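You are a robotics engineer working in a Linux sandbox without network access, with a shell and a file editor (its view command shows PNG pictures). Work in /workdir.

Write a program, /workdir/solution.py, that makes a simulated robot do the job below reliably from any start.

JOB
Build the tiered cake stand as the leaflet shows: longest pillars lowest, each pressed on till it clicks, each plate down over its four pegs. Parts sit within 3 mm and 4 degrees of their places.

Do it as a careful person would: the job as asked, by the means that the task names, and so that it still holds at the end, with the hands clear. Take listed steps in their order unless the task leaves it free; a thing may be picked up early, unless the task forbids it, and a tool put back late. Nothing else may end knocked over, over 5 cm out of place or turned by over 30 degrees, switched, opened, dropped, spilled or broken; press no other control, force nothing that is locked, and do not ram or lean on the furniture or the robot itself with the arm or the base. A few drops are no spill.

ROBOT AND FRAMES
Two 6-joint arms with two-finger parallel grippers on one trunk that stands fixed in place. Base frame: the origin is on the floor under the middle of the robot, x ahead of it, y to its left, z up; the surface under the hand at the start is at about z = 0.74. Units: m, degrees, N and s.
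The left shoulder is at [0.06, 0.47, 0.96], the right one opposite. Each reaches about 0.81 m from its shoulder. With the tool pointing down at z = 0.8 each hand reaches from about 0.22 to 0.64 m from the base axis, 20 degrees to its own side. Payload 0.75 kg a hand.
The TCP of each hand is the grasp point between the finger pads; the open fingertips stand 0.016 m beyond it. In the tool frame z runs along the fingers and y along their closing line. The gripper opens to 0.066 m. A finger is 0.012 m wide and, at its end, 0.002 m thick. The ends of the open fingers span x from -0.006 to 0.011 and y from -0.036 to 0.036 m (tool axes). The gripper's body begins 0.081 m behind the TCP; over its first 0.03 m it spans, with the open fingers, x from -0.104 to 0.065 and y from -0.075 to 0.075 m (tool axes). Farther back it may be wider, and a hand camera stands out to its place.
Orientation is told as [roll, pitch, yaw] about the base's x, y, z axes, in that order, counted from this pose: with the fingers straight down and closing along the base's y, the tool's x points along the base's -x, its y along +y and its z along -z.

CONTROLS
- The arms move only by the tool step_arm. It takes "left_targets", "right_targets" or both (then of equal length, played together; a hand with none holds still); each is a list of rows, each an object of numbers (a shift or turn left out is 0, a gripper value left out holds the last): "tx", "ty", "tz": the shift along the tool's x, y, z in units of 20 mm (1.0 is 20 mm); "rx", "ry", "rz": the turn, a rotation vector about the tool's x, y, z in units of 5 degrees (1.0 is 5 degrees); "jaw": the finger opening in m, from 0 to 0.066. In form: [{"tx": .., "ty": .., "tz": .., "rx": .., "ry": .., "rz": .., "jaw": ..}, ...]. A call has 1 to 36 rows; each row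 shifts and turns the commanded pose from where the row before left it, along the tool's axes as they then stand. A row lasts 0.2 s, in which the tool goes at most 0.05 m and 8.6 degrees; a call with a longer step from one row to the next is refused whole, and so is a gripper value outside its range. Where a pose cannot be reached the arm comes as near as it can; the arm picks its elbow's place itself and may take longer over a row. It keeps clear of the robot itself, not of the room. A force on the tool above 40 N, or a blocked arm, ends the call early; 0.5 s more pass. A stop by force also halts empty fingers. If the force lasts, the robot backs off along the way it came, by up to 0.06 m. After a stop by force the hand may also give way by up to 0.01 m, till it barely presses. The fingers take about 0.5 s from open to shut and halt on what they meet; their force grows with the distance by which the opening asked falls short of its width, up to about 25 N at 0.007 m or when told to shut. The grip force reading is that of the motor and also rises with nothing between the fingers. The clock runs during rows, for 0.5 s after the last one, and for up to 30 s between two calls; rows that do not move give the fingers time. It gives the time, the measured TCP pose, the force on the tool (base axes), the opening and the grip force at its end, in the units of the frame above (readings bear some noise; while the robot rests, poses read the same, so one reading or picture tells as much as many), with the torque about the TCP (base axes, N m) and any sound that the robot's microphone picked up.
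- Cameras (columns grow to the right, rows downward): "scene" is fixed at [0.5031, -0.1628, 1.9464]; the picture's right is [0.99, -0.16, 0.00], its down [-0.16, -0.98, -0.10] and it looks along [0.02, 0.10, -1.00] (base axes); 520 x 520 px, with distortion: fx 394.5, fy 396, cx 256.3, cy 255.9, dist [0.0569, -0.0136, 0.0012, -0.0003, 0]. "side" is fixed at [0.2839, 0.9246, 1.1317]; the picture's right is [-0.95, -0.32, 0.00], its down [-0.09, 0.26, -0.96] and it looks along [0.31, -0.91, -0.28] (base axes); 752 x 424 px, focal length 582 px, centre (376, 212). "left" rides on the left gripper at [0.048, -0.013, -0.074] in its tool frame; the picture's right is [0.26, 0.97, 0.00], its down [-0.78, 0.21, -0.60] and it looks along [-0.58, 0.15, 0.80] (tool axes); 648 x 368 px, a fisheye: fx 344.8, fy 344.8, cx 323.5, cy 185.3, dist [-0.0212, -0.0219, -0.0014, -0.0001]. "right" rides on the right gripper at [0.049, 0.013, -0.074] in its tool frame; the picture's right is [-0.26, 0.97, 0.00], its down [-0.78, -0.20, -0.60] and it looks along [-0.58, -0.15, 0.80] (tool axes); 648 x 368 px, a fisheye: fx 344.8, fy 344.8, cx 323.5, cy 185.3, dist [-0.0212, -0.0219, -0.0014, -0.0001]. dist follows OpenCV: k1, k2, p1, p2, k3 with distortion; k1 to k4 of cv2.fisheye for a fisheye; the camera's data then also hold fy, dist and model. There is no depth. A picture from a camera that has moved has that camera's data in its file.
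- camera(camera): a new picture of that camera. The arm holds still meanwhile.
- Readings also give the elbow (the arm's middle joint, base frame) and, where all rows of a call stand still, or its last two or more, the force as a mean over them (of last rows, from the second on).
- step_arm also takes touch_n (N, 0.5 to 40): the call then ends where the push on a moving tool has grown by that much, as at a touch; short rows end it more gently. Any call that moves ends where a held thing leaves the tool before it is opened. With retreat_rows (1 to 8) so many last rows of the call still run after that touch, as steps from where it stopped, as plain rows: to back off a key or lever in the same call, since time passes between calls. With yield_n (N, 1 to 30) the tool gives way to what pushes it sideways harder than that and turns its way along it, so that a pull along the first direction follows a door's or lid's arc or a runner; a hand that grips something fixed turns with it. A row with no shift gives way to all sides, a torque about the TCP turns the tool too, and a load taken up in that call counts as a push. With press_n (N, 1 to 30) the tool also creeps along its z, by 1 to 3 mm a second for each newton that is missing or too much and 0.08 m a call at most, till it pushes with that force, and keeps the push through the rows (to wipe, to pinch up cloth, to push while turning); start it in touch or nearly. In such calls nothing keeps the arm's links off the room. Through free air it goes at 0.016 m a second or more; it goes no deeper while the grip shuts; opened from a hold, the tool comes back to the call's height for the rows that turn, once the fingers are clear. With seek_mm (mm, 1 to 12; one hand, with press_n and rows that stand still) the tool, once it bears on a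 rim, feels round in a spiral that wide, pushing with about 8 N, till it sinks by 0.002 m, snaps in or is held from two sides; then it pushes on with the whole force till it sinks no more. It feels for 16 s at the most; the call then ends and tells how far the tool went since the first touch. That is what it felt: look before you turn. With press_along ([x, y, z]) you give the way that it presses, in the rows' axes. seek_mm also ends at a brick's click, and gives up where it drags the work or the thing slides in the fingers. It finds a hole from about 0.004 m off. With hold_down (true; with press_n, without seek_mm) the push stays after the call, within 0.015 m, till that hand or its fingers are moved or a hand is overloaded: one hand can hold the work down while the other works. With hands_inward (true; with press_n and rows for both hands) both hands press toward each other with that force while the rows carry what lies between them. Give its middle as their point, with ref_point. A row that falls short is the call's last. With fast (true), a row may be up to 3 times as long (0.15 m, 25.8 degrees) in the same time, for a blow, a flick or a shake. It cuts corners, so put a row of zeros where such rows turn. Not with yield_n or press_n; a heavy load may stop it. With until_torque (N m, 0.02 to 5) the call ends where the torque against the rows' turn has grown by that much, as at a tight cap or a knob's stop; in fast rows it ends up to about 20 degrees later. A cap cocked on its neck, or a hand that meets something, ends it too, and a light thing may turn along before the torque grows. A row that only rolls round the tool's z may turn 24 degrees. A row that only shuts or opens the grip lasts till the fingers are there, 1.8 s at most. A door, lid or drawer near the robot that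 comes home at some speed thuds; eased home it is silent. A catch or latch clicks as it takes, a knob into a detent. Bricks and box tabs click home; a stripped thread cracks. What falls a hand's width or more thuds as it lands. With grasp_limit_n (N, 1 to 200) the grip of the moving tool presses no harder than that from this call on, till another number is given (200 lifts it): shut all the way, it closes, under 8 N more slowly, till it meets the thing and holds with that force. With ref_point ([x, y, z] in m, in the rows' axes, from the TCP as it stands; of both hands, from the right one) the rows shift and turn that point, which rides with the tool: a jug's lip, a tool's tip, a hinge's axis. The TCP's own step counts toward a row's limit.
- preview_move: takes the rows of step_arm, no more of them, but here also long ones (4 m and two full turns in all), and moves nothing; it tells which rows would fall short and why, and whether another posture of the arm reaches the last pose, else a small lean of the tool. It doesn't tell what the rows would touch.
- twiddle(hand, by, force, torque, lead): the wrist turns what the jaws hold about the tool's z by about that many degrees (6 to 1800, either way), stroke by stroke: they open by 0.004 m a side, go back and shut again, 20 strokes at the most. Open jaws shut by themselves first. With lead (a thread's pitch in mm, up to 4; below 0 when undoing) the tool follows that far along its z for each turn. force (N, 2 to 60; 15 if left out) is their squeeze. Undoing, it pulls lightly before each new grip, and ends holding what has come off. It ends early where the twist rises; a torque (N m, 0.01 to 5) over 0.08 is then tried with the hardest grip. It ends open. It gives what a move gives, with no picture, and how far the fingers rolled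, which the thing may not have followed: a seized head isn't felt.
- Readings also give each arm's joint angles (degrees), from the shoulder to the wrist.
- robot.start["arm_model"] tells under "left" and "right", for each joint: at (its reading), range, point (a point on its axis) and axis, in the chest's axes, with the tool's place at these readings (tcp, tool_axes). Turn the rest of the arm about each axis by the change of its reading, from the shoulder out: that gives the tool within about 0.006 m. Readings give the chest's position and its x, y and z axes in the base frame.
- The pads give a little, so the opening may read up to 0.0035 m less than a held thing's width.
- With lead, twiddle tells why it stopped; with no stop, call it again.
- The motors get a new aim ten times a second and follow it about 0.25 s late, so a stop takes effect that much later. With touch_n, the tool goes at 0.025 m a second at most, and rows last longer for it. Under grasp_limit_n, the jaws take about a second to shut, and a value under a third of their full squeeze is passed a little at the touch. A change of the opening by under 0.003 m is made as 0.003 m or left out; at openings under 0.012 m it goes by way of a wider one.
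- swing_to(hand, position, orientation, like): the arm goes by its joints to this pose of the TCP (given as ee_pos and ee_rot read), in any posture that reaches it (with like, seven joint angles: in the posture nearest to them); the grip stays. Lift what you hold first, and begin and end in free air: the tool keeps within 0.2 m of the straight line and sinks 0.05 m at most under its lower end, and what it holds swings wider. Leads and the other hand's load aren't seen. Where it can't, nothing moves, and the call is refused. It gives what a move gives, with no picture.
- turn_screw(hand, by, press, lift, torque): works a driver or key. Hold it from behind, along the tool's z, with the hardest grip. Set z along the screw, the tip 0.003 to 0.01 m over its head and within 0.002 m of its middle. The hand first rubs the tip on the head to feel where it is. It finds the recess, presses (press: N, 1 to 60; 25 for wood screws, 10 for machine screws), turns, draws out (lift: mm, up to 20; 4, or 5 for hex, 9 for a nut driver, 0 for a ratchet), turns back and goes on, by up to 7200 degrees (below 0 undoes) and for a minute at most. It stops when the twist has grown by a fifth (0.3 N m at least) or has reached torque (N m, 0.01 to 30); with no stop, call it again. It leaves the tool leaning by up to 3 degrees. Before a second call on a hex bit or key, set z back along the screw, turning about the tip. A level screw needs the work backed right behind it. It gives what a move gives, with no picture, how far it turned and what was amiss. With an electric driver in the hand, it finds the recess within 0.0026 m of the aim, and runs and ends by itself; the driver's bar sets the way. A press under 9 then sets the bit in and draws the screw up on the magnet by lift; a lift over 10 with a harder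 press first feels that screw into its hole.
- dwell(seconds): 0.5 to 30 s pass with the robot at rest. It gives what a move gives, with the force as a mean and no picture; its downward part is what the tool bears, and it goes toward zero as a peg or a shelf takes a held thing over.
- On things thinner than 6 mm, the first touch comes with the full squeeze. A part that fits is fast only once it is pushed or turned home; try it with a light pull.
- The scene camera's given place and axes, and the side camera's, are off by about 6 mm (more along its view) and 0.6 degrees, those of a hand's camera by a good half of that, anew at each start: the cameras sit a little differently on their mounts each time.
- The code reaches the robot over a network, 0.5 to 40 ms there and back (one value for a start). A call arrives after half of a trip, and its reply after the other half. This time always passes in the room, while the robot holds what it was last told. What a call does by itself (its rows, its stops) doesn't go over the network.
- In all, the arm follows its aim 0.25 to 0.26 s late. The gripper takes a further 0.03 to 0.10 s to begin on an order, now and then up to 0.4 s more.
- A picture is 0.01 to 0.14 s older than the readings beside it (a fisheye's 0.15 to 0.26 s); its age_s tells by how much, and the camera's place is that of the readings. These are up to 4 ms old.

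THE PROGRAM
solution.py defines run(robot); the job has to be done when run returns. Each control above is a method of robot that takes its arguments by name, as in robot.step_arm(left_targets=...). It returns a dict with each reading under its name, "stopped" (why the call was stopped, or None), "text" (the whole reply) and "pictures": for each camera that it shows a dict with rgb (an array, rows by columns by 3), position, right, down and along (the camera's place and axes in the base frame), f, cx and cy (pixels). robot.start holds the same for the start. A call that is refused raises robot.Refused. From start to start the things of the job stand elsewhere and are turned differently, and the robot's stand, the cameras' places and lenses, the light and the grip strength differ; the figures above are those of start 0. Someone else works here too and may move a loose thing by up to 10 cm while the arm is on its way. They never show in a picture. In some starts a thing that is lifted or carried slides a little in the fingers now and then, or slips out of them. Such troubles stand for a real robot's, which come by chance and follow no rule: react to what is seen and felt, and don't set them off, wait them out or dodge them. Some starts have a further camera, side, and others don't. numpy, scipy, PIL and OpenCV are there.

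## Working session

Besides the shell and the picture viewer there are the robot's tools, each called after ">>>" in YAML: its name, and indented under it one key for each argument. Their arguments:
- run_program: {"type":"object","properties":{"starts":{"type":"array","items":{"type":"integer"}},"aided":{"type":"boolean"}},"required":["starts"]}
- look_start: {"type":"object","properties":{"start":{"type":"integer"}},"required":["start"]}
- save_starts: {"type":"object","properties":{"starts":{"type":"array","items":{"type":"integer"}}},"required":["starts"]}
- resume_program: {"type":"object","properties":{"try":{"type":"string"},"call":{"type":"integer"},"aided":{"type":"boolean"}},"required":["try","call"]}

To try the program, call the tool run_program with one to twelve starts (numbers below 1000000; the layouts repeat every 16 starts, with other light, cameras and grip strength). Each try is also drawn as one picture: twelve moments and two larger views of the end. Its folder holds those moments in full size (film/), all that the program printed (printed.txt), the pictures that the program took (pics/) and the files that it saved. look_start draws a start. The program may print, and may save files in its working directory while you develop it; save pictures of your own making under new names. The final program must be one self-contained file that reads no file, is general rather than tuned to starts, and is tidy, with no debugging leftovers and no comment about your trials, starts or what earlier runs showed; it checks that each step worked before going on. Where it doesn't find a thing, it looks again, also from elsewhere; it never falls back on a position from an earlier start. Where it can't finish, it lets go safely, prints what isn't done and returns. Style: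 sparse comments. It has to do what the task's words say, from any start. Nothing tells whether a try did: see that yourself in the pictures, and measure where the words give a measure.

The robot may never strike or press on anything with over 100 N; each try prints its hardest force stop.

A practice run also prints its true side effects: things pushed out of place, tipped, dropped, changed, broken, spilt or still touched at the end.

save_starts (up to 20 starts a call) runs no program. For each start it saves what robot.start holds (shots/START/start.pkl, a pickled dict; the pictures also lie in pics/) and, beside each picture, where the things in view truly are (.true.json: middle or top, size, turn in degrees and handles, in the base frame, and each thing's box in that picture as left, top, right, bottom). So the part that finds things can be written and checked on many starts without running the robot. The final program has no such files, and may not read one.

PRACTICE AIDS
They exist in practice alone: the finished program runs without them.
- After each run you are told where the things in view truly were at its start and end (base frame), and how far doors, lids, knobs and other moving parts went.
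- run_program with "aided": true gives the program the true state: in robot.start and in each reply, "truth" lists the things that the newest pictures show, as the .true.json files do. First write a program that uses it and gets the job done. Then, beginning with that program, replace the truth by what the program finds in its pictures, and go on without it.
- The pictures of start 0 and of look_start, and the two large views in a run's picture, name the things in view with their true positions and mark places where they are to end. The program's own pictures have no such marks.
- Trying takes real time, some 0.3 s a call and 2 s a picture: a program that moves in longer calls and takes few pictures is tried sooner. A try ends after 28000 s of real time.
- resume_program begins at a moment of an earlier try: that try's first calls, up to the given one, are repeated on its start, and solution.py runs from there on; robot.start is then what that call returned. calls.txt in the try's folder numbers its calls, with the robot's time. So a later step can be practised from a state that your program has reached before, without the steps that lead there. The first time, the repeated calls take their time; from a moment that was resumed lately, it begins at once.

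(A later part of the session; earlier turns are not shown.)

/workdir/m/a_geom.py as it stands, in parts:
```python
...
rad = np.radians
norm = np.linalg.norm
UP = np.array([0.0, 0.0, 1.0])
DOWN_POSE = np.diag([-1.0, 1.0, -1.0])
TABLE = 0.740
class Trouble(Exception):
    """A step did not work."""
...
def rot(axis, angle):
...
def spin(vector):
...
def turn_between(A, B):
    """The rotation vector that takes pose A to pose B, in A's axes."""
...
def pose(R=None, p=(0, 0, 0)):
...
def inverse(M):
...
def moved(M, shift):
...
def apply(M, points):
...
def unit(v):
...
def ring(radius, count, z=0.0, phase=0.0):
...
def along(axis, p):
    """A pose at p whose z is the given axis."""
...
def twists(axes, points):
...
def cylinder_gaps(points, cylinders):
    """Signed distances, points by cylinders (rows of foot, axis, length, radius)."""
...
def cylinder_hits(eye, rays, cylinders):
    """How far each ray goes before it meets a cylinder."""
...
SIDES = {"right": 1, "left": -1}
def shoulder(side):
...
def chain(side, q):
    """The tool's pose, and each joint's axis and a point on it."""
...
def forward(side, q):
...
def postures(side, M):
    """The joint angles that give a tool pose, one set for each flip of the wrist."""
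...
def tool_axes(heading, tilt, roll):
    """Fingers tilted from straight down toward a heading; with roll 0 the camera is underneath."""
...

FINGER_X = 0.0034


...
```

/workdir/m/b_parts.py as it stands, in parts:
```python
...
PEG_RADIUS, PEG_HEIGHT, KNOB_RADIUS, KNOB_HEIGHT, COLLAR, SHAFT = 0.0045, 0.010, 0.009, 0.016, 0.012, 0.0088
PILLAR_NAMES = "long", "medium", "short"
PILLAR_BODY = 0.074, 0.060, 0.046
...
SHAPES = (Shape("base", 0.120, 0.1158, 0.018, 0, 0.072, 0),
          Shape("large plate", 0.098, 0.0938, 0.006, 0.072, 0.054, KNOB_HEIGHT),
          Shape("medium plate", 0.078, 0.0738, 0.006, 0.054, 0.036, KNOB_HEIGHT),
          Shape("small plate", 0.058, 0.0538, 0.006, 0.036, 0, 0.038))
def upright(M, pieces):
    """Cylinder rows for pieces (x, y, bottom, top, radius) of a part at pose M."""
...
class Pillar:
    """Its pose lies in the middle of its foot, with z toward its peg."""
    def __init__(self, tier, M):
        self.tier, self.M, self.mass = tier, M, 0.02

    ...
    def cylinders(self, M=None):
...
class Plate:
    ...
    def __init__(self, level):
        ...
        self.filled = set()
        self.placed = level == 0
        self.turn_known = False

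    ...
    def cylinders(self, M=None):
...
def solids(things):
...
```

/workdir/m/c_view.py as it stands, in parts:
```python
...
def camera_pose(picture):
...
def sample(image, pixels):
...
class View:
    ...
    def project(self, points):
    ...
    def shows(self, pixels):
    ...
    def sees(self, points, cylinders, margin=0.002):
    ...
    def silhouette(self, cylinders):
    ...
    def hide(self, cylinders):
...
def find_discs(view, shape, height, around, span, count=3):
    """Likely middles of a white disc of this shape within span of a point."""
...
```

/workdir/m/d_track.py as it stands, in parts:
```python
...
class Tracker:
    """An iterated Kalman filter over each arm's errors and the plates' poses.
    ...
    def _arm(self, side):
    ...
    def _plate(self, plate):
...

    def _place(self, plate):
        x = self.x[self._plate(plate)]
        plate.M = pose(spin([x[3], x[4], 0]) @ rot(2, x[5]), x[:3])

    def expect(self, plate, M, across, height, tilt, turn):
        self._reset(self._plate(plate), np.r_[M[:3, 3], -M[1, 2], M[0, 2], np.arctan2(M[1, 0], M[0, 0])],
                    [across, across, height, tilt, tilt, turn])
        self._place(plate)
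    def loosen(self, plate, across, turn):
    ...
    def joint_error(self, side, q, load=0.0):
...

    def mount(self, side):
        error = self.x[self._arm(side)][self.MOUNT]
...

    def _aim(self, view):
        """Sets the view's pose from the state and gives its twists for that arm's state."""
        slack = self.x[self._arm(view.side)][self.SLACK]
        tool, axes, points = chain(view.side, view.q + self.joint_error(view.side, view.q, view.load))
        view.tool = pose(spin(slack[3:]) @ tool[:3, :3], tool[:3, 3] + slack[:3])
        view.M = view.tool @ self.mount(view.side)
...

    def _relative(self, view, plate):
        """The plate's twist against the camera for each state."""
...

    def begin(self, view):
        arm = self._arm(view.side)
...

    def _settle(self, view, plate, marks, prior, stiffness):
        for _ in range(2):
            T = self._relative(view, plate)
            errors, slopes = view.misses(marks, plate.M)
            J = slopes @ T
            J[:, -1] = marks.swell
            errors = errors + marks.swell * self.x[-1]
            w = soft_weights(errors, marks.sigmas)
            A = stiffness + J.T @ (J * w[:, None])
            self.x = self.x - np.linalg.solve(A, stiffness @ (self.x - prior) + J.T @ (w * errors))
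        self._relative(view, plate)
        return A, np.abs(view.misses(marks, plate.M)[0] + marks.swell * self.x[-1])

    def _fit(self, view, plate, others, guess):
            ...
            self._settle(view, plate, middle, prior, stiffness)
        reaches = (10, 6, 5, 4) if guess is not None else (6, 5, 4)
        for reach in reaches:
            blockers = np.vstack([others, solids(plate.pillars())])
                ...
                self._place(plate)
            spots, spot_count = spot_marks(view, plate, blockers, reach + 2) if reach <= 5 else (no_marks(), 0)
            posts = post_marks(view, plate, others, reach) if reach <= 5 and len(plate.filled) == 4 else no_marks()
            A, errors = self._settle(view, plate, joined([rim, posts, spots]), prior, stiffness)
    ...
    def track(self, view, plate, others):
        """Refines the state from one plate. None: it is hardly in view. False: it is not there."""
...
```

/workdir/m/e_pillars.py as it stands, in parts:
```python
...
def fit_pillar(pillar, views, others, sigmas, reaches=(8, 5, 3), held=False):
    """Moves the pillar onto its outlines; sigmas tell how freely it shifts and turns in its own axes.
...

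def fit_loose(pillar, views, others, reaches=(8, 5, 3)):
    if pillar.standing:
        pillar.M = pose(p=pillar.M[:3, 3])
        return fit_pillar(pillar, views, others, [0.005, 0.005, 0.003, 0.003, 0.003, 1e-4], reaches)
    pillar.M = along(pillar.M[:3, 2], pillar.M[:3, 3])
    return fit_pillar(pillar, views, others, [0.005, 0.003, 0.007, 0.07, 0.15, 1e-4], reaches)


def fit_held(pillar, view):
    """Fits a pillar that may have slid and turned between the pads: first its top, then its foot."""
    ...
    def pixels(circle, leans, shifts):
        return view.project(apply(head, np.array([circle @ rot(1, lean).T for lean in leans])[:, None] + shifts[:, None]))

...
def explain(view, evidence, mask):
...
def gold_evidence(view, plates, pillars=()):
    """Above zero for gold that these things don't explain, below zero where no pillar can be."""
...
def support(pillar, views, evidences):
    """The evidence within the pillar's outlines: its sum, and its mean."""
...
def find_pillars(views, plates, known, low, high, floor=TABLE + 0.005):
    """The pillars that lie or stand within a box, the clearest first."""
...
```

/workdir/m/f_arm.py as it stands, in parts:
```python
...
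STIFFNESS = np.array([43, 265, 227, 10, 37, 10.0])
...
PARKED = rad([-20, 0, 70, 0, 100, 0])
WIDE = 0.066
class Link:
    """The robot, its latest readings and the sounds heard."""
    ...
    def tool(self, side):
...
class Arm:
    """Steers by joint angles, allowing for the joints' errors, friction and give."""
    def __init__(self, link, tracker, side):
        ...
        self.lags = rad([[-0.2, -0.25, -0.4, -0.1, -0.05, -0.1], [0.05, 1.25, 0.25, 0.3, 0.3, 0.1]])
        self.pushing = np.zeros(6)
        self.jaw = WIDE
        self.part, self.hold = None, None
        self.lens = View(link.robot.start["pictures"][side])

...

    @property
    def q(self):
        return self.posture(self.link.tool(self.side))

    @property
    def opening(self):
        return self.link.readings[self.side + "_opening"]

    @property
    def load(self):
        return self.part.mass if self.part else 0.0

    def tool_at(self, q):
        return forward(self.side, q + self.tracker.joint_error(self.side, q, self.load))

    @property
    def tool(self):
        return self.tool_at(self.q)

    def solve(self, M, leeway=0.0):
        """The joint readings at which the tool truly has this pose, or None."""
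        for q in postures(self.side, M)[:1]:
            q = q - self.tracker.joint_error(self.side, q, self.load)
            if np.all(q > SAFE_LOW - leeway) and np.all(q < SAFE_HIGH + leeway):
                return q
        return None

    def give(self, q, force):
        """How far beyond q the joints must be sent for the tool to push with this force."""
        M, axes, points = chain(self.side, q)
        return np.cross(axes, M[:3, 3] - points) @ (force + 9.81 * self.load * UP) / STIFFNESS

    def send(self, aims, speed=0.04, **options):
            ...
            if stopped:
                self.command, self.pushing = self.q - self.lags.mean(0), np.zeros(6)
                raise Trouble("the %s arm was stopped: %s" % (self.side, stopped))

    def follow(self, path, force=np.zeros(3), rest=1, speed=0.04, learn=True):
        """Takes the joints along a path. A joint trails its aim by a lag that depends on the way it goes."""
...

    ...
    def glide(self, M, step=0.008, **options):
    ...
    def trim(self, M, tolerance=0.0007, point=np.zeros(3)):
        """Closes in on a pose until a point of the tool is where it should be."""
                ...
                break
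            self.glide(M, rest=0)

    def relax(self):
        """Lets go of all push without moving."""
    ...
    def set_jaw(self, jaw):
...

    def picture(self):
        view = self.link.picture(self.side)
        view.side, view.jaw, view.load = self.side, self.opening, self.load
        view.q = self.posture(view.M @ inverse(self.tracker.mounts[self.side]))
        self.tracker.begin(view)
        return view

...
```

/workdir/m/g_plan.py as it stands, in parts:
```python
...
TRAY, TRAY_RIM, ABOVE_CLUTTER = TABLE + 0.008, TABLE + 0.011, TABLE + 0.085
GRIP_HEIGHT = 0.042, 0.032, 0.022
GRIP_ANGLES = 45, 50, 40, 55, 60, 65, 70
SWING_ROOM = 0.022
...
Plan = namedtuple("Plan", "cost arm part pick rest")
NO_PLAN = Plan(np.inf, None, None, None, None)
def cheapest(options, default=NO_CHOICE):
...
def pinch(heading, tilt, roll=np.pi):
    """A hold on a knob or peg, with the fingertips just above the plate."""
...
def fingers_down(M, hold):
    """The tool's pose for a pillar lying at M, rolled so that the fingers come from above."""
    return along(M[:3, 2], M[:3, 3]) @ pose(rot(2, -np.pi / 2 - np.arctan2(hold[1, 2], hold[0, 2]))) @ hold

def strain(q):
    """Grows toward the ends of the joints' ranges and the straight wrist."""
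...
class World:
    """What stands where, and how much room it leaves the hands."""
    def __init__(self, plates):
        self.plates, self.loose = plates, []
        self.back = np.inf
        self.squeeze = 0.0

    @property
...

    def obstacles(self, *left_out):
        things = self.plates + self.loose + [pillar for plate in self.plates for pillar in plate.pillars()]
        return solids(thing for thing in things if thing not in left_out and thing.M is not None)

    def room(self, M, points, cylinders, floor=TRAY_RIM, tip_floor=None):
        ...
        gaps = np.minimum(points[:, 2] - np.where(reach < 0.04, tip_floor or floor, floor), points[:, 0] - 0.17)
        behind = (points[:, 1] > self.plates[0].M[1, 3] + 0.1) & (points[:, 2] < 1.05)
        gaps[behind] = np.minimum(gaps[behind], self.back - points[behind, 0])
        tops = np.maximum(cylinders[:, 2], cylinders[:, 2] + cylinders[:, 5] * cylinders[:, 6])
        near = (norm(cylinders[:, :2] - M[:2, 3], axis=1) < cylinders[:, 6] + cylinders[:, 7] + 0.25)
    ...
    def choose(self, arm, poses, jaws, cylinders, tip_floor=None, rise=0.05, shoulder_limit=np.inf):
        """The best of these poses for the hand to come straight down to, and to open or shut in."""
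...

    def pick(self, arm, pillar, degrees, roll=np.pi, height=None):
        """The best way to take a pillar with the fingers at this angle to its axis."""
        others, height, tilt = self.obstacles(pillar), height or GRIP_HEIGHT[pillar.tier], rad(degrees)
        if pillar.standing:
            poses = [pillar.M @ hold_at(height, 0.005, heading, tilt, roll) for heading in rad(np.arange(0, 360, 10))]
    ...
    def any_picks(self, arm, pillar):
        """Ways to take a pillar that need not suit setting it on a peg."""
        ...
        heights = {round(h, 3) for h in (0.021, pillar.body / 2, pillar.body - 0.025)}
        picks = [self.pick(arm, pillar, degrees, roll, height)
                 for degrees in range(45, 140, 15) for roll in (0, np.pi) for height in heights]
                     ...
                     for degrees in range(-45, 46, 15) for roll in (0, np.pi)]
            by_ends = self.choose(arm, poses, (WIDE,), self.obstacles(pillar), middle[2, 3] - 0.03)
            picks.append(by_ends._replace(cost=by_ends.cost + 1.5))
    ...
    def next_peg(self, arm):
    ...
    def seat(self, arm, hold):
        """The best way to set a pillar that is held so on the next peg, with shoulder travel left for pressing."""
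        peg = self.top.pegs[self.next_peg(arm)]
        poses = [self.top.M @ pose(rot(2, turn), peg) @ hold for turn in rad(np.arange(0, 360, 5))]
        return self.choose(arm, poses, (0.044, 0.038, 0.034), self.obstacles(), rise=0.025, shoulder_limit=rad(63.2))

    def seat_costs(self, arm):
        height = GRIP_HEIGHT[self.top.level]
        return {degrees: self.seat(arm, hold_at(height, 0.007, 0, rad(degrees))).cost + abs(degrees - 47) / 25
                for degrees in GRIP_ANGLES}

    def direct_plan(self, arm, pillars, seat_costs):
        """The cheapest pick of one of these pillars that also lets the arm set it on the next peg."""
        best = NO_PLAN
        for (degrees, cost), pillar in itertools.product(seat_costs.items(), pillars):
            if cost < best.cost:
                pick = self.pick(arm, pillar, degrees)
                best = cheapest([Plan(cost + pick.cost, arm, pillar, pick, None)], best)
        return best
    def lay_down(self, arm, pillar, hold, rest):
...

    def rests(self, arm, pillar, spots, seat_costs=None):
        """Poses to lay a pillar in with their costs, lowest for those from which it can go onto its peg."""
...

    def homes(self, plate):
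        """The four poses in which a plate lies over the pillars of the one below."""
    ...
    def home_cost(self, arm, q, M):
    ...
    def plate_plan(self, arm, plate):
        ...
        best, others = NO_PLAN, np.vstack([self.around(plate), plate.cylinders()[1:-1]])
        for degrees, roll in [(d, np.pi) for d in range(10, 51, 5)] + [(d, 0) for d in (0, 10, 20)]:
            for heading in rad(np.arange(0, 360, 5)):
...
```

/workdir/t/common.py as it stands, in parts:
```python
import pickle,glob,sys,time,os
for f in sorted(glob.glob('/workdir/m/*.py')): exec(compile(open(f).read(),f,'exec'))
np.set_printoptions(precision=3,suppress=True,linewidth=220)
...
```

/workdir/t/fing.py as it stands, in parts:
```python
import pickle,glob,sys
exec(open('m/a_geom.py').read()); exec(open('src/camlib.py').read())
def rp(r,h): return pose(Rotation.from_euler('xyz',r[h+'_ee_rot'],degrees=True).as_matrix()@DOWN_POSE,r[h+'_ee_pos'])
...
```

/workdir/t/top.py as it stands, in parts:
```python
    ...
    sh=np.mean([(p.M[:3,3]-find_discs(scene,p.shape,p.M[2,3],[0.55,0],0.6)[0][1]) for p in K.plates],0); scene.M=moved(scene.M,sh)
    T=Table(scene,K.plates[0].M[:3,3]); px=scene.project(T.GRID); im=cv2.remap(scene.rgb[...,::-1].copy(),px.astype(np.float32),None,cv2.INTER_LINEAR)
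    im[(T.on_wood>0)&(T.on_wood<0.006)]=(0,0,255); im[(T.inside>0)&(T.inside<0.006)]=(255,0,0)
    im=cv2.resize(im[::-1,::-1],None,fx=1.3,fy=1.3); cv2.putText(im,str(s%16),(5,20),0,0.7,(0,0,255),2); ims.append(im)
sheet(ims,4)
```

View /workdir/v/a.png

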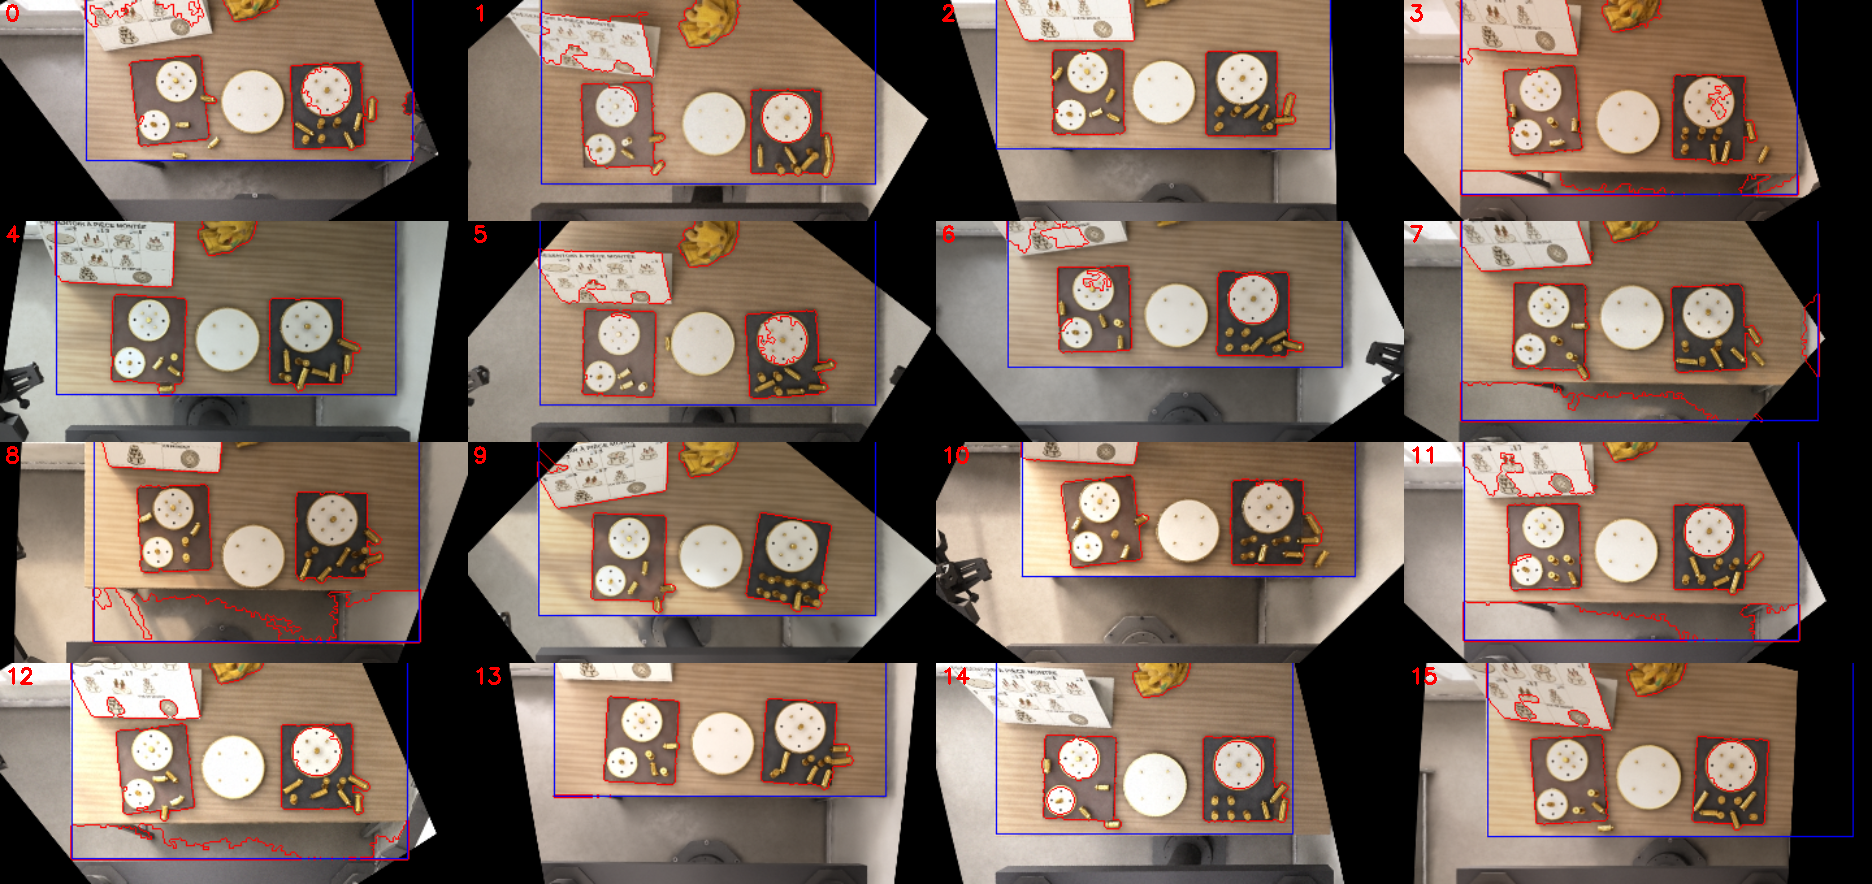

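```bash
cd /workdir; cat > m/g_table.py <<'E'


# ---------------------------------------------------------------- the table

class Table:
    """A map from the scene camera of how far each spot lies inside the table, on bare wood and on a tray."""
    STEP = 0.005
    XS, YS = np.arange(0.1, 0.95, STEP), np.arange(-0.9, 0.9, STEP)
    GRID = np.stack(np.broadcast_arrays(XS[:, None], YS, TABLE), -1)

    def __init__(self, scene, plates):
        pixels = scene.project(self.GRID)
        red, green, blue = (np.log(sample(cv2.medianBlur(image, 3), pixels) + 6)
                            for image in (scene.red, scene.green, scene.blue))
        middles = np.array([plate.M[:2, 3] for plate in plates])
        gaps = [norm(self.GRID[..., :2] - plate.M[:2, 3], axis=-1) - plate.shape.radius for plate in plates]
        hue = 1.6 * green - blue - 0.6 * red
        hue -= np.percentile(hue[(gaps[0] > 0.015) & (gaps[0] < 0.04)], 65)
        across = (self.YS > middles[:, 1].min() - 0.24) & (self.YS < middles[:, 1].max() + 0.19)
        profile = np.percentile((np.clip(hue, -0.15, 0.03) + 0.2 * green)[:, across], 60, axis=1)
        rise = ndimage.gaussian_filter1d(profile, 1.5, order=1) * (self.XS > 0.24) * (self.XS < middles[0, 0] - 0.08)
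        self.front = self.XS[rise.argmax()]
        top = (self.XS[:, None] > self.front) & across
        wood = (np.abs(hue) < 0.075) & (np.min(gaps[1:], 0) > 0.008) | (gaps[0] < 0.012)
        wood = ndimage.binary_opening(wood, np.ones((3, 3)))
        for kind in (False, True):
            patches, _ = ndimage.label(wood == kind)
            wood ^= np.bincount(patches.ravel())[patches] < 200 * (patches > 0)
        self.inside, self.on_wood, self.on_tray = (
            self.STEP * ndimage.distance_transform_edt(mask) for mask in (top, wood | ~top, ~wood & top))

    def at(self, chart, points):
        return sample(chart, ((np.asarray(points)[..., :2] - self.GRID[0, 0, :2]) / self.STEP)[..., ::-1])
E
sed -i 's/Table(scene,K.plates\[0\].M\[:3,3\])/Table(scene,K.plates)/' t/top.py
cat >> t/top.py <<'E'
E
python3 - <<'E'
s=open('/workdir/t/top.py').read()
s=s.replace("    im=cv2.resize(","    G=T.GRID+UP*0.018; ev=sample(cv2.blur(scene.gold,(2,2)),scene.project(G))>0.4; ev&=np.min([norm(G[...,:2]-p.M[:2,3],axis=-1)-p.shape.radius for p in K.plates],0)>0.012; im[ev]=(0,255,0)\n    im=cv2.resize(")
open('/workdir/t/top.py','w').write(s)
E
python3 t/top.py
```

```text
(no output)
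```

View /workdir/v/a.png

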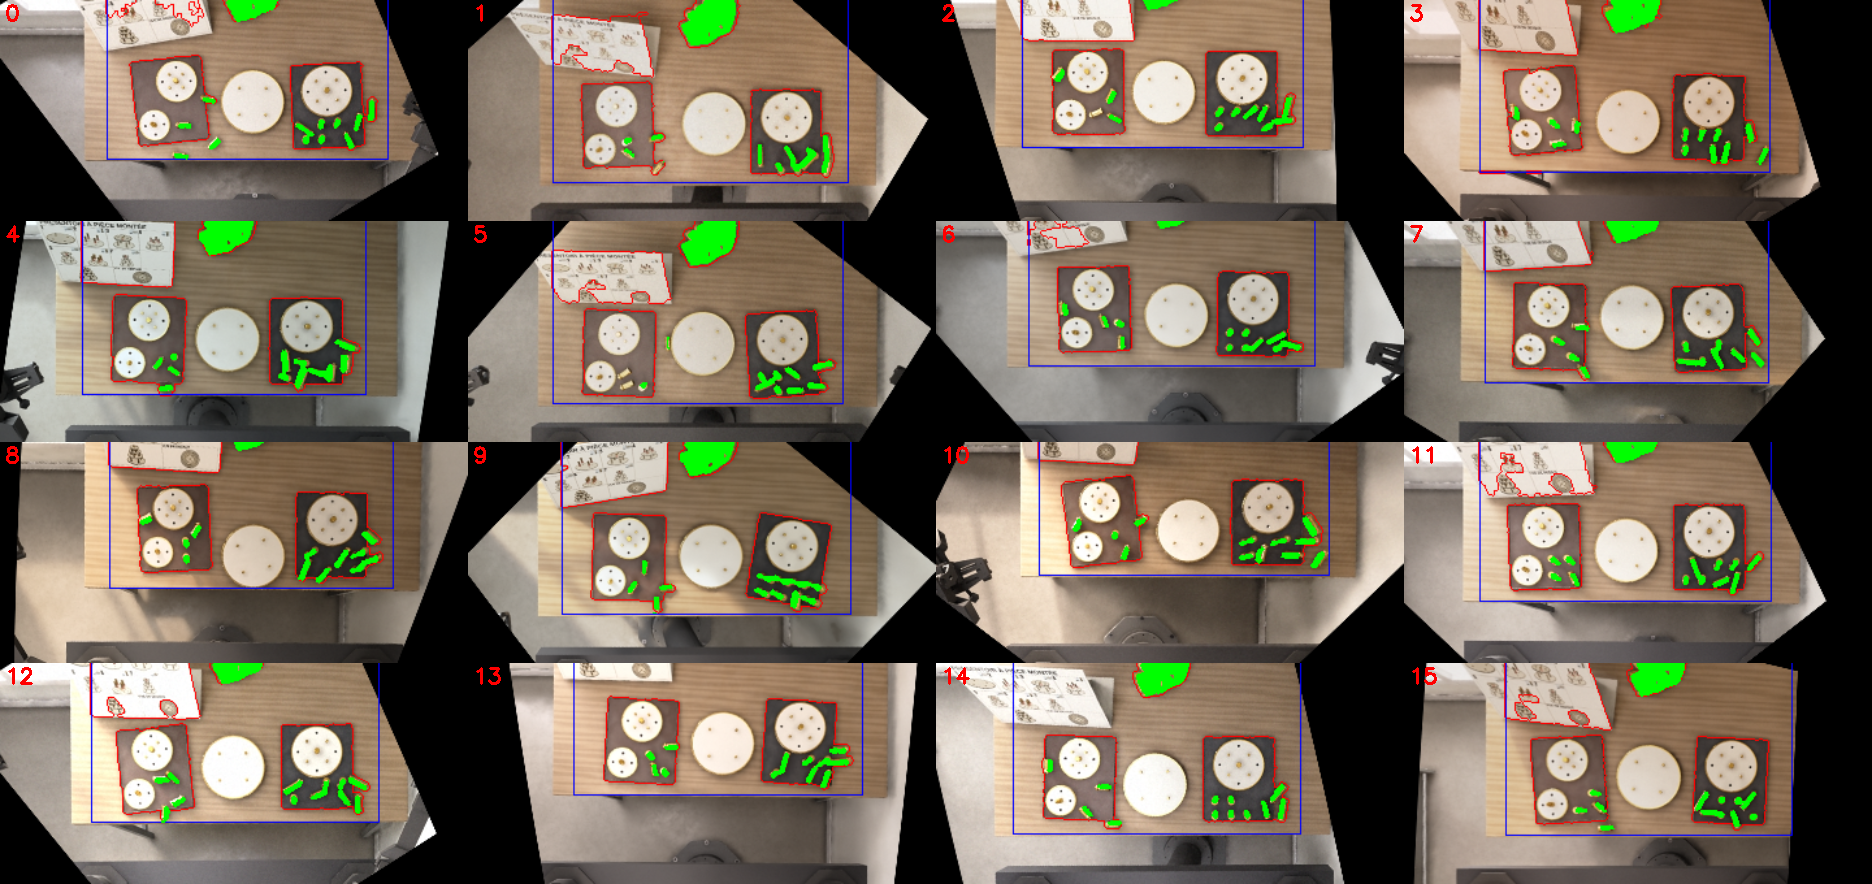

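```bash
cd /workdir; ls runs/012_start25 runs/012_start25/pics | head -20; head -5 runs/012_start25/calls.txt
python3 - <<'E'
def sub(f,*pairs):
    s=open('/workdir/m/'+f).read()
    for a,b in pairs:
        assert s.count(a)==1,(f,a,s.count(a)); s=s.replace(a,b)
    open('/workdir/m/'+f,'w').write(s)
open('/workdir/t/sub.py','w').write('''def sub(f,*pairs):
    s=open('/workdir/m/'+f).read()
    for a,b in pairs:
        assert s.count(a)==1,(f,a,s.count(a)); s=s.replace(a,b)
    open('/workdir/m/'+f,'w').write(s)
''')
sub('g_table.py',('''        for kind in (False, True):
            patches, _ = ndimage.label(wood == kind)
            wood ^= np.bincount(patches.ravel())[patches] < 200 * (patches > 0)
''','''        patches, _ = ndimage.label(wood)
        wood = ~ndimage.binary_opening(~wood | (np.bincount(patches.ravel())[patches] < 200), np.ones((9, 9)))
'''))
sub('b_parts.py',("        self.placed = level == 0\n","        self.placed, self.seat = level == 0, None\n"))
sub('d_track.py',
('''    def _place(self, plate):
        x = self.x[self._plate(plate)]
        plate.M = pose(spin([x[3], x[4], 0]) @ rot(2, x[5]), x[:3])
''','''    def _place(self, plate):
        x = self.x[self._plate(plate)]
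        plate.M = pose(spin([x[3], x[4], 0]) @ rot(2, x[5]), x[:3])
        while plate.seat is not None:
            self.plates[plate.level - 1].M = plate.M @ inverse(plate.seat)
            plate = self.plates[plate.level - 1]
'''),
('''    def mount(self, side):''','''    def slack(self, side, M, sign=1):
        slack = sign * self.x[self._arm(side)][self.SLACK]
        return pose(spin(slack[3:]) @ M[:3, :3], M[:3, 3] + slack[:3])

    def mount(self, side):'''),
('''        slack = self.x[self._arm(view.side)][self.SLACK]
        tool, axes''','''        tool, axes'''),
("view.tool = pose(spin(slack[3:]) @ tool[:3, :3], tool[:3, 3] + slack[:3])","view.tool = self.slack(view.side, tool)"),
('''    def begin(self, view):''','''    def doubt(self, view, plate, point=np.zeros(3)):
        """How uncertain the place of a point of the plate is, sideways and against the camera."""
        T = self._relative(view, plate)
        shift = np.hstack([np.eye(3), np.cross(apply(plate.M, point), np.eye(3))])[:2] @ T
        return np.sqrt(np.trace(shift @ self.P @ shift.T))

    def begin(self, view):'''),
('''        T = self._relative(view, plate)
        rim = apply(plate.M, ring(plate.shape.white, 32))
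        to = view.eye - plate.M[:3, 3]
        if view.sees(rim, np.vstack([others, solids(plate.pillars())])).mean() < 0.22 or norm(to) > 0.55 or to[2] < 0.35 * norm(to):
            return None
        shift = np.hstack([np.eye(3), np.cross(plate.M[:3, 3], np.eye(3))])[:2] @ T
        doubt = np.sqrt(np.trace(shift @ self.P @ shift.T))
        guesses = [None] if doubt * view.focal[0] / norm(to) < 6 else []
''','''        doubt, to = self.doubt(view, plate), view.eye - plate.M[:3, 3]
        shown = view.sees(apply(plate.M, ring(plate.shape.white, 32)), np.vstack([others, solids(plate.pillars())]))
        if shown.mean() < 0.22 or norm(to) > 0.55 or to[2] < 0.35 * norm(to):
            return None
        guesses = [None] if doubt < 0.004 else []
'''),
('''        reaches = (10, 6, 5, 4) if guess is not None else (6, 5, 4)
''','''        pixels = int(1.5 * self.doubt(view, plate) * view.focal[0] / norm(view.eye - plate.M[:3, 3]))
        reaches = (10, 6, 5, 4) if guess is not None else (min(max(pixels, 6), 18), 6, 5, 4)
'''),
("if reach <= 5 and len(plate.filled) == 4 else","if reach <= 5 else"),
('''            self._relative(view, plate)
        else:
            return False
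        for other in self.plates:
            if other.M is not None:
                self._place(other)
''','''            self._relative(view, plate)
        else:
            return False
        for other in self.plates:
            self._place(other)
'''))
sub('e_pillars.py',('''def fit_loose(pillar, views, others, reaches=(8, 5, 3)):
    if pillar.standing:
        pillar.M = pose(p=pillar.M[:3, 3])
        return fit_pillar(pillar, views, others, [0.005, 0.005, 0.003, 0.003, 0.003, 1e-4], reaches)
    pillar.M = along(pillar.M[:3, 2], pillar.M[:3, 3])
    return fit_pillar(pillar, views, others, [0.005, 0.003, 0.007, 0.07, 0.15, 1e-4], reaches)
''','''def fit_loose(pillar, views, others, reaches=(8, 5, 3), height=0.003):
    if pillar.standing:
        pillar.M = pose(p=pillar.M[:3, 3])
        return fit_pillar(pillar, views, others, [0.005, 0.005, height, 0.003, 0.003, 1e-4], reaches)
    pillar.M = along(pillar.M[:3, 2], pillar.M[:3, 3])
    return fit_pillar(pillar, views, others, [0.005, height, 0.007, 23 * height, 0.15, 1e-4], reaches)
'''))
sub('f_arm.py',
("        self.pushing = np.zeros(6)\n        self.jaw = WIDE\n","        self.pushing, self.in_step = np.zeros(6), False\n        self.jaw = WIDE\n"),
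("        return forward(self.side, q + self.tracker.joint_error(self.side, q, self.load))","        return self.tracker.slack(self.side, forward(self.side, q + self.tracker.joint_error(self.side, q, self.load)))"),
("        for q in postures(self.side, M)[:1]:","        for q in postures(self.side, self.tracker.slack(self.side, M, -1))[:1]:"),
("self.command, self.pushing = self.q - self.lags.mean(0), np.zeros(6)\n","self.command, self.pushing, self.in_step = self.q - self.lags.mean(0), np.zeros(6), False\n"),
("    def follow(self, path, force=np.zeros(3), rest=1, speed=0.04, learn=True):",'''    def get_in_step(self):
        """Rows are relative, so after a stop the commanded pose has to be set outright."""
        if not self.in_step:
            M = forward(self.side, self.command)
            angles = Rotation.from_matrix(M[:3, :3] @ DOWN_POSE).as_euler("xyz", degrees=True)
            self.in_step = not self.link.call("swing_to", hand=self.side, position=M[:3, 3].tolist(), orientation=angles.tolist(),
                                              like=np.insert(np.degrees(self.command), 2, 0).tolist())

    def follow(self, path, force=np.zeros(3), rest=2, speed=0.04, learn=True):'''),
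("            self.glide(M, rest=0)\n","            self.glide(M, rest=1)\n"),
('''    def relax(self):''','''    def press(self, forces):
        """Pushes straight down with each force in turn, yielding the depth reached after each."""
        start, q, command, steer = self.tool[:3, 3], self.q, self.command, np.zeros(6)
        M, axes, points = chain(self.side, q)
        slopes = twists(axes, points - M[:3, 3])
        for force in forces:
            steer += 0.7 * np.linalg.solve(slopes, np.r_[(start - self.tool[:3, 3])[:2], np.zeros(4)])
            self.send([command - force * slopes[2] / STIFFNESS + steer] * 3)
            yield start[2] - self.tool[2, 3]

    def relax(self):'''),
('''    def picture(self):
        view = self.link.picture(self.side)''','''    def grip(self, part):
        """Notes how a part lies in the hand; a pillar's own axes are turned to face the fingers."""
        self.part, self.hold = part, inverse(part.M) @ self.tool
        if isinstance(part, Pillar):
            self.hold = pose(rot(2, -heading_of(self.hold))) @ self.hold

    @property
    def carried(self):
        return self.tool @ inverse(self.hold)

    def picture(self):
        view = self.link.picture(self.side)'''),
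('''        self.tracker.begin(view)
        return view''','''        return view'''))
sub('a_geom.py',('''FINGER_X = 0.0034
''','''def heading_of(M):
    return np.arctan2(M[1, 2], M[0, 2])


FINGER_X = 0.0034
'''))
sub('g_plan.py',
("GRIP_ANGLES = 45, 50, 40, 55, 60, 65, 70","GRIP_ANGLES = 50, 45, 55, 60, 65, 70, 40"),
("abs(degrees - 47) / 25","abs(degrees - 50) / 25"),
("-np.pi / 2 - np.arctan2(hold[1, 2], hold[0, 2])","-np.pi / 2 - heading_of(hold)"),
('''        self.back = np.inf
        self.squeeze = 0.0
''','''        self.site = self.leaflet = self.table = None
        self.squeeze = 0.0
'''),
('''    def obstacles(self, *left_out):
        things = self.plates + self.loose + [pillar for plate in self.plates for pillar in plate.pillars()]
        return solids(thing for thing in things if thing not in left_out and thing.M is not None)
''','''    @property
    def spare(self):
        return [plate for plate in self.plates if not plate.placed]

    def obstacles(self, *left_out):
        """Cylinders for all parts but these; a plate that is left out takes its pillars with it."""
        plates = [plate for plate in self.plates if plate not in left_out]
        things = plates + [pillar for plate in plates for pillar in plate.pillars()]
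        return solids(things + [pillar for pillar in self.loose if pillar not in left_out])

    def outlook(self, tier):
        """The space that the stand will fill by the time that these pillars go on."""
        pieces, z = [], TABLE
        for shape, body in zip(SHAPES[:tier + 1], PILLAR_BODY):
            pieces.append((0, 0, z, z + shape.thickness, shape.radius))
            z += shape.thickness + body
            pieces.append((0, 0, z - body, z + 0.008, shape.pegs + COLLAR))
        return upright(pose(p=[*self.site[:2], 0]), pieces)

    def spots(self):
        """Level places with room for a pillar, each with a cost."""
        table, spots = self.table, []
        for point in table.GRID[::5, ::5].reshape(-1, 3):
            inside = table.at(table.inside, [point])[0]
            if inside > 0.055 and point[0] < self.leaflet[0] - 0.08:
                if table.at(table.on_tray, [point])[0] > 0.05:
                    spots.append((0, point + (TRAY - TABLE) * UP))
                elif table.at(table.on_wood, [point])[0] > 0.055:
                    spots.append((0.4 + 4 * np.exp(-inside / 0.05), point))
        return spots
'''),
('''        behind = (points[:, 1] > self.plates[0].M[1, 3] + 0.1) & (points[:, 2] < 1.05)
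        gaps[behind] = np.minimum(gaps[behind], self.back - points[behind, 0])
''','''        behind = (points[:, 1] > self.leaflet[1]) & (points[:, 2] < 1.05)
        gaps[behind] = np.minimum(gaps[behind], self.leaflet[0] - points[behind, 0])
'''),
('''    def pick(self, arm, pillar, degrees, roll=np.pi, height=None):
        """The best way to take a pillar with the fingers at this angle to its axis."""
        others, height, tilt = self.obstacles(pillar), height or GRIP_HEIGHT[pillar.tier], rad(degrees)
''','''    def pick(self, arm, pillar, others, degrees, roll=np.pi, height=None):
        """The best way to take a pillar with the fingers at this angle to its axis."""
        height, tilt = height or GRIP_HEIGHT[pillar.tier], rad(degrees)
'''),
('''        if pillar.standing:
            return [self.pick(arm, pillar, degrees, roll) for''','''        others = self.obstacles(pillar)
        if pillar.standing:
            return [self.pick(arm, pillar, others, degrees, roll) for'''),
("picks = [self.pick(arm, pillar, degrees, roll, height)","picks = [self.pick(arm, pillar, others, degrees, roll, height)"),
("(WIDE,), self.obstacles(pillar), middle[2, 3] - 0.03)","(WIDE,), others, middle[2, 3] - 0.03)"),
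('''        peg = self.top.pegs[self.next_peg(arm)]
        poses = [self.top.M @ pose(rot(2, turn), peg) @ hold for turn in rad(np.arange(0, 360, 5))]
''','''        peg = apply(self.top.M, self.top.pegs[self.next_peg(arm)])
        poses = [pose(rot(2, heading), peg) @ hold for heading in rad(np.arange(0, 360, 5))]
'''),
('''    def direct_plan(self, arm, pillars, seat_costs):
        """The cheapest pick of one of these pillars that also lets the arm set it on the next peg."""
        best = NO_PLAN
        for (degrees, cost), pillar in itertools.product(seat_costs.items(), pillars):
            if cost < best.cost:
                pick = self.pick(arm, pillar, degrees)
''','''    def direct_plan(self, arm, pillar, others, seat_costs, best=NO_PLAN):
        """The cheapest pick of a pillar that also lets the arm set it on the next peg, or else best."""
        for degrees, cost in seat_costs.items():
            if cost < best.cost:
                pick = self.pick(arm, pillar, others, degrees)
'''))
s=open('/workdir/m/g_plan.py').read()
a=s.index('    def rests('); b=s.index('    def homes(')
s=s[:a]+'''    def rests(self, arm, pillar, setter, seat_costs):
        """Poses to lay a pillar in with their costs, lowest for those from which the setter can mount it."""
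        others, rests = np.vstack([self.obstacles(pillar), self.outlook(pillar.tier)]), []
        spots = [(cost + sum(4 * abs(norm((spot - shoulder(each.side))[:2]) - 0.47) for each in (arm, setter))
                  + 2 * norm(spot - pillar.middle), spot) for cost, spot in self.spots()
                 if cylinder_gaps(spot[None] + UP * COLLAR, others).min() > pillar.body / 2 + 0.025]
        for cost, spot in sorted(spots, key=lambda item: item[0])[:16:2]:
            for axis in ring(1, 12):
                rest = along(axis, spot + UP * COLLAR - axis * pillar.body / 2)
                then = self.direct_plan(setter, Pillar(pillar.tier, rest), others, seat_costs)
                rests.append((cost + min(then.cost, 12), rest))
        return sorted(rests, key=lambda item: item[0])

    def staging_plan(self, arm, pillar, setter, seat_costs):
        """The cheapest way to lay a pillar somewhere better."""
        best = NO_PLAN
        picks = sorted((pick for pick in self.any_picks(arm, pillar) if pick.M is not None), key=lambda pick: pick.cost)
        for (cost, rest), pick in itertools.product(self.rests(arm, pillar, setter, seat_costs) if picks else (), picks):
            if cost + pick.cost < best.cost:
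                drop = self.lay_down(arm, pillar, inverse(pillar.M) @ pick.M, rest)
                best = cheapest([Plan(cost + pick.cost + drop.cost, arm, pillar, pick, rest)], best)
        return best

    def best_site(self):
        """The place near the base, on bare wood, that both arms reach best."""
        table, base = self.table, self.plates[0].M[:3, 3]
        shifts = np.array(list(itertools.product(range(-22, 9), range(-16, 17), [0]))) * 0.005

        def clearance(points):
            return np.minimum(table.at(table.on_wood, points), table.at(table.inside, points) + 0.005)

        needed = min(SHAPES[0].radius + 0.012, clearance([base])[0])
        free = (clearance(base + shifts) >= needed) & (clearance(base + shifts / 2) >= needed - 0.003)
        right, left = (norm((base + shifts - shoulder(side))[:, :2], axis=1) for side in SIDES)
        costs = 60 * np.maximum(right - 0.65, 0) + 45 * np.maximum(left - 0.69, 0) + 6 * norm(shifts, axis=1)
        return base + shifts[np.argmin(np.where(free, costs + 0.4 * shifts.any(1), np.inf))]

    def drag_plan(self, arm, shift):
        """The cheapest hold on a peg of the base that leads the way."""
        base, best = self.plates[0], NO_PLAN
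        for index, peg in enumerate(base.pegs):
            trailing = 1 - unit(base.M[:3, :3] @ peg) @ unit(shift)
            others = np.vstack([self.around(base), np.delete(base.cylinders()[1:], index, 0)])
            for degrees in (10, 20, 30, 40) if trailing < 0.6 else ():
                poses = [base.M @ pose(p=peg) @ pinch(heading, rad(degrees)) for heading in rad(np.arange(0, 360, 15))]
                pick = self.choose(arm, [M for M in poses if arm.solve(moved(M, shift)) is not None], (0.034,), others, TABLE)
                best = cheapest([Plan(pick.cost + 4 * trailing + degrees / 60, arm, base, pick, None)], best)
        return best

'''+s[b:]
s=s.replace("+ [(d, 0) for d in (0, 10, 20)]:","+ [(d, 0) for d in (0, 10, 20, 40, 45, 50)]:")
open('/workdir/m/g_plan.py','w').write(s)
E
cat > m/h_look.py <<'E'


# ---------------------------------------------------------------- looking about

class Surveyor:
    """Swings the arms about and keeps the world in line with what the cameras show."""

    def __init__(self, robot):
        self.link = Link(robot)
        self.tracker = Tracker({side: inverse(self.link.tool(side)) @ camera_pose(robot.start["pictures"][side])
                                for side in SIDES})
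        self.plates = self.tracker.plates
        self.world = World(self.plates)
        self.arms = [Arm(self.link, self.tracker, side) for side in SIDES]
        self.scene_shift = np.zeros(3)

    def park(self, arm):
        if np.abs(arm.q - PARKED).max() > rad(6):
            arm.follow(self.world.route(arm, PARKED) if self.world.leaflet else [PARKED])
        arm.get_in_step()

    def swing(self, arm, q):
        for other in self.arms:
            if other is not arm:
                self.park(other)
        arm.follow(self.world.route(arm, q))
        arm.get_in_step()

    def swing_over(self, arm, M):
        q = arm.solve(self.world.hover(arm, M), rad(1.2))
        if q is None:
            raise Trouble("the %s arm cannot get above its goal" % arm.side)
        self.swing(arm, q)

    def rise(self, arm):
        arm.glide(self.world.hover(arm, arm.tool))

    def read(self, arm, view):
        """Tracks the plates that a picture shows."""
        self.tracker.begin(view)
        if arm.part:
            view.hide(arm.part.cylinders(view.tool @ inverse(arm.hold)))
        plates = [plate for plate in [self.world.top, *self.world.spare] if plate is not arm.part]
        view.shown = {}
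        for plate in sorted(plates, key=lambda plate: norm(view.project(plate.M[:3, 3]) - view.centre)):
            view.note = None  # DEV
            view.shown[plate] = self.tracker.track(view, plate, self.world.obstacles(plate, arm.part))
            if view.shown[plate] is not None: LOG.say("  track", len(LOG.calls), view.shown[plate], view.note, "doubt %.1f" % (1e3 * self.tracker.doubt(view, plate, np.array([plate.shape.pegs, 0, 0]))), "slack", (self.tracker.x[self.tracker._arm(view.side)][18:21] * 1e3).round(1))  # DEV
        return view

    def look(self, arm):
        LOG.snap(self, "look")  # DEV
        return self.read(arm, arm.picture())

    def viewpoints(self, arm, aim):
        camera = self.tracker.mount(arm.side)
        for distance, heading, (tilt, roll) in itertools.product(
                (0.23, 0.31), range(0, 360, 30), ((0, 0), (12, 0), (15, 180), (30, 180), (45, 180))):
            R = tool_axes(*rad([heading, tilt, roll]))
            M = pose(R, aim - R @ apply(camera, unit(np.array([0, -0.2, 1])) * distance))
            q = arm.solve(M)
            if q is not None:
                yield M, q

    def cover(self, arm, targets, weights, views, count, enough=0.0):
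        """Adds up to count views, each showing as many targets as it can from a side not yet seen."""
        field, blockers = arm.field(), self.world.obstacles(arm.part)

        def sight(M):
            to = apply(M, field.eye) - targets
            ways, distances = unit(to), norm(to, axis=1)
            clear = cylinder_hits(apply(M, field.eye), -ways, blockers) > distances - 0.02
            shown = field.shows(field.project(apply(inverse(M), targets)))
            return ways, clear * shown * np.clip((ways[:, 2] - 0.35) / 0.3, 0, 1) * np.minimum(0.28 / distances, 1) ** 2

        for _ in range(count):
            earlier = [sight(view.tool) for view in views]
            need, aims = weights * np.prod([np.ones(len(targets))] + [1 - 0.6 * seen for _, seen in earlier], 0), []
            while len(aims) < 4 and need.max() > 0:
                near = norm(targets - targets[need.argmax()], axis=1) < 0.13
                aims.append(np.average(targets[near], 0, need[near]))
                need = need * ~near
            options = []
            for M, q in itertools.chain(*(self.viewpoints(arm, aim) for aim in aims + [np.average(targets, 0, weights)])):
                ways, gain = sight(M)
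                for before, seen in earlier:
                    gain = gain * (1 - seen * (0.4 + 0.55 * np.exp(-(norm(ways - before, axis=1) / 0.5) ** 2)))
                effort = 0.08 * strain(q) + 0.06 * np.abs(q - arm.q).max()
                options.append((gain @ weights * np.exp(-effort), M, q))
            options.sort(key=lambda option: -option[0])
            gain, q = next(((gain, q) for gain, M, q in options if self.world.swing_room(arm, M) > 0.015), (0, None))
            if gain <= enough:
                break
            self.swing(arm, q)
            views.append(self.look(arm))
            LOG.say(" view", arm.side, "gain %.1f of %.0f" % (gain, weights.sum()), np.degrees(q).round())  # DEV
        return views

    def outline_of(self, plate):
        return apply(plate.M, np.vstack([ring(plate.shape.white, 8), plate.pegs + UP * PEG_HEIGHT, plate.holes]))

    def locate(self, arm, plate, views, limit, point=np.zeros(3)):
        """Takes more pictures until a point of the plate is known to within a limit."""
        targets = self.outline_of(plate)
        for _ in range(4):
            if any(view.shown[plate] for view in views) and self.tracker.doubt(views[-1], plate, point) < limit:
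                return views
            if sum(view.shown[plate] is False for view in views) < 3:
                self.cover(arm, targets, np.ones(len(targets)), views, 1)
        if not any(view.shown[plate] for view in views):
            raise Trouble("the %s is not where it was" % plate.shape.name)
        return views

    def overview(self):
        """Finds the plates roughly in the scene camera's picture, and gives that picture."""
        for arm in self.arms:
            self.park(arm)
        scene = self.link.picture("scene")
        scene.M, scene.middles = moved(scene.M, self.scene_shift), {}
        for plate in [self.world.top, *self.world.spare]:
            height = plate.M[2, 3] if plate.seat is not None else TABLE + (0.014 if plate.level else 0.018)
            discs = find_discs(scene, plate.shape, height, [0.55, 0], 0.6)
            if not discs:
                raise Trouble("the %s is not to be seen" % plate.shape.name)
            middle = scene.middles[plate] = discs[0][1]
            if plate.M is None or norm(middle - plate.M[:3, 3]) > 0.015:
                turn = 0 if plate.M is None else np.arctan2(plate.M[1, 0], plate.M[0, 0])
                self.tracker.expect(plate, pose(rot(2, turn), middle), 0.015, 0.002, rad(0.15), 1.0)
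                plate.turn_known = False
            else:
                self.tracker.loosen(plate, 0.002, rad(2))
        if self.world.leaflet is None:
            self.world.leaflet = max(plate.M[0, 3] for plate in self.plates[2:]) + 0.11, self.plates[0].M[1, 3] + 0.1
        return scene

    def glints(self, scene):
        """Points over the table at which the scene camera shows something small that is golden or bright."""
        bright = cv2.morphologyEx(scene.red, cv2.MORPH_TOPHAT, np.ones((11, 11))) > 70
        points = Table.GRID.reshape(-1, 3) + 0.02 * UP
        points = points[(points[:, 0] > 0.24) & (points[:, 0] < self.world.leaflet[0] - 0.02) & (np.abs(points[:, 1]) < 0.7)]
        pixels = scene.project(points)
        covered = cv2.dilate(scene.silhouette(solids(self.plates)), np.ones((9, 9)))
        found = (sample(cv2.blur(scene.gold, (2, 2)), pixels) > 0.4) | (sample(bright.astype(float), pixels) > 0.9)
        points = points[found & scene.shows(pixels) & (sample(covered, pixels) == 0)]
        return points[np.unique((points / 0.03).round(), axis=0, return_index=True)[1]]

    def missing(self):
        """How many pillars of each length are not accounted for."""
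        return [4 - len(plate.filled) - sum(pillar.tier == plate.level for pillar in self.world.loose)
                for plate in self.plates[:3]]

    def search(self, arm, glints):
        """Finds the loose pillars on one arm's half of the table."""
        world, way = self.world, -SIDES[arm.side]
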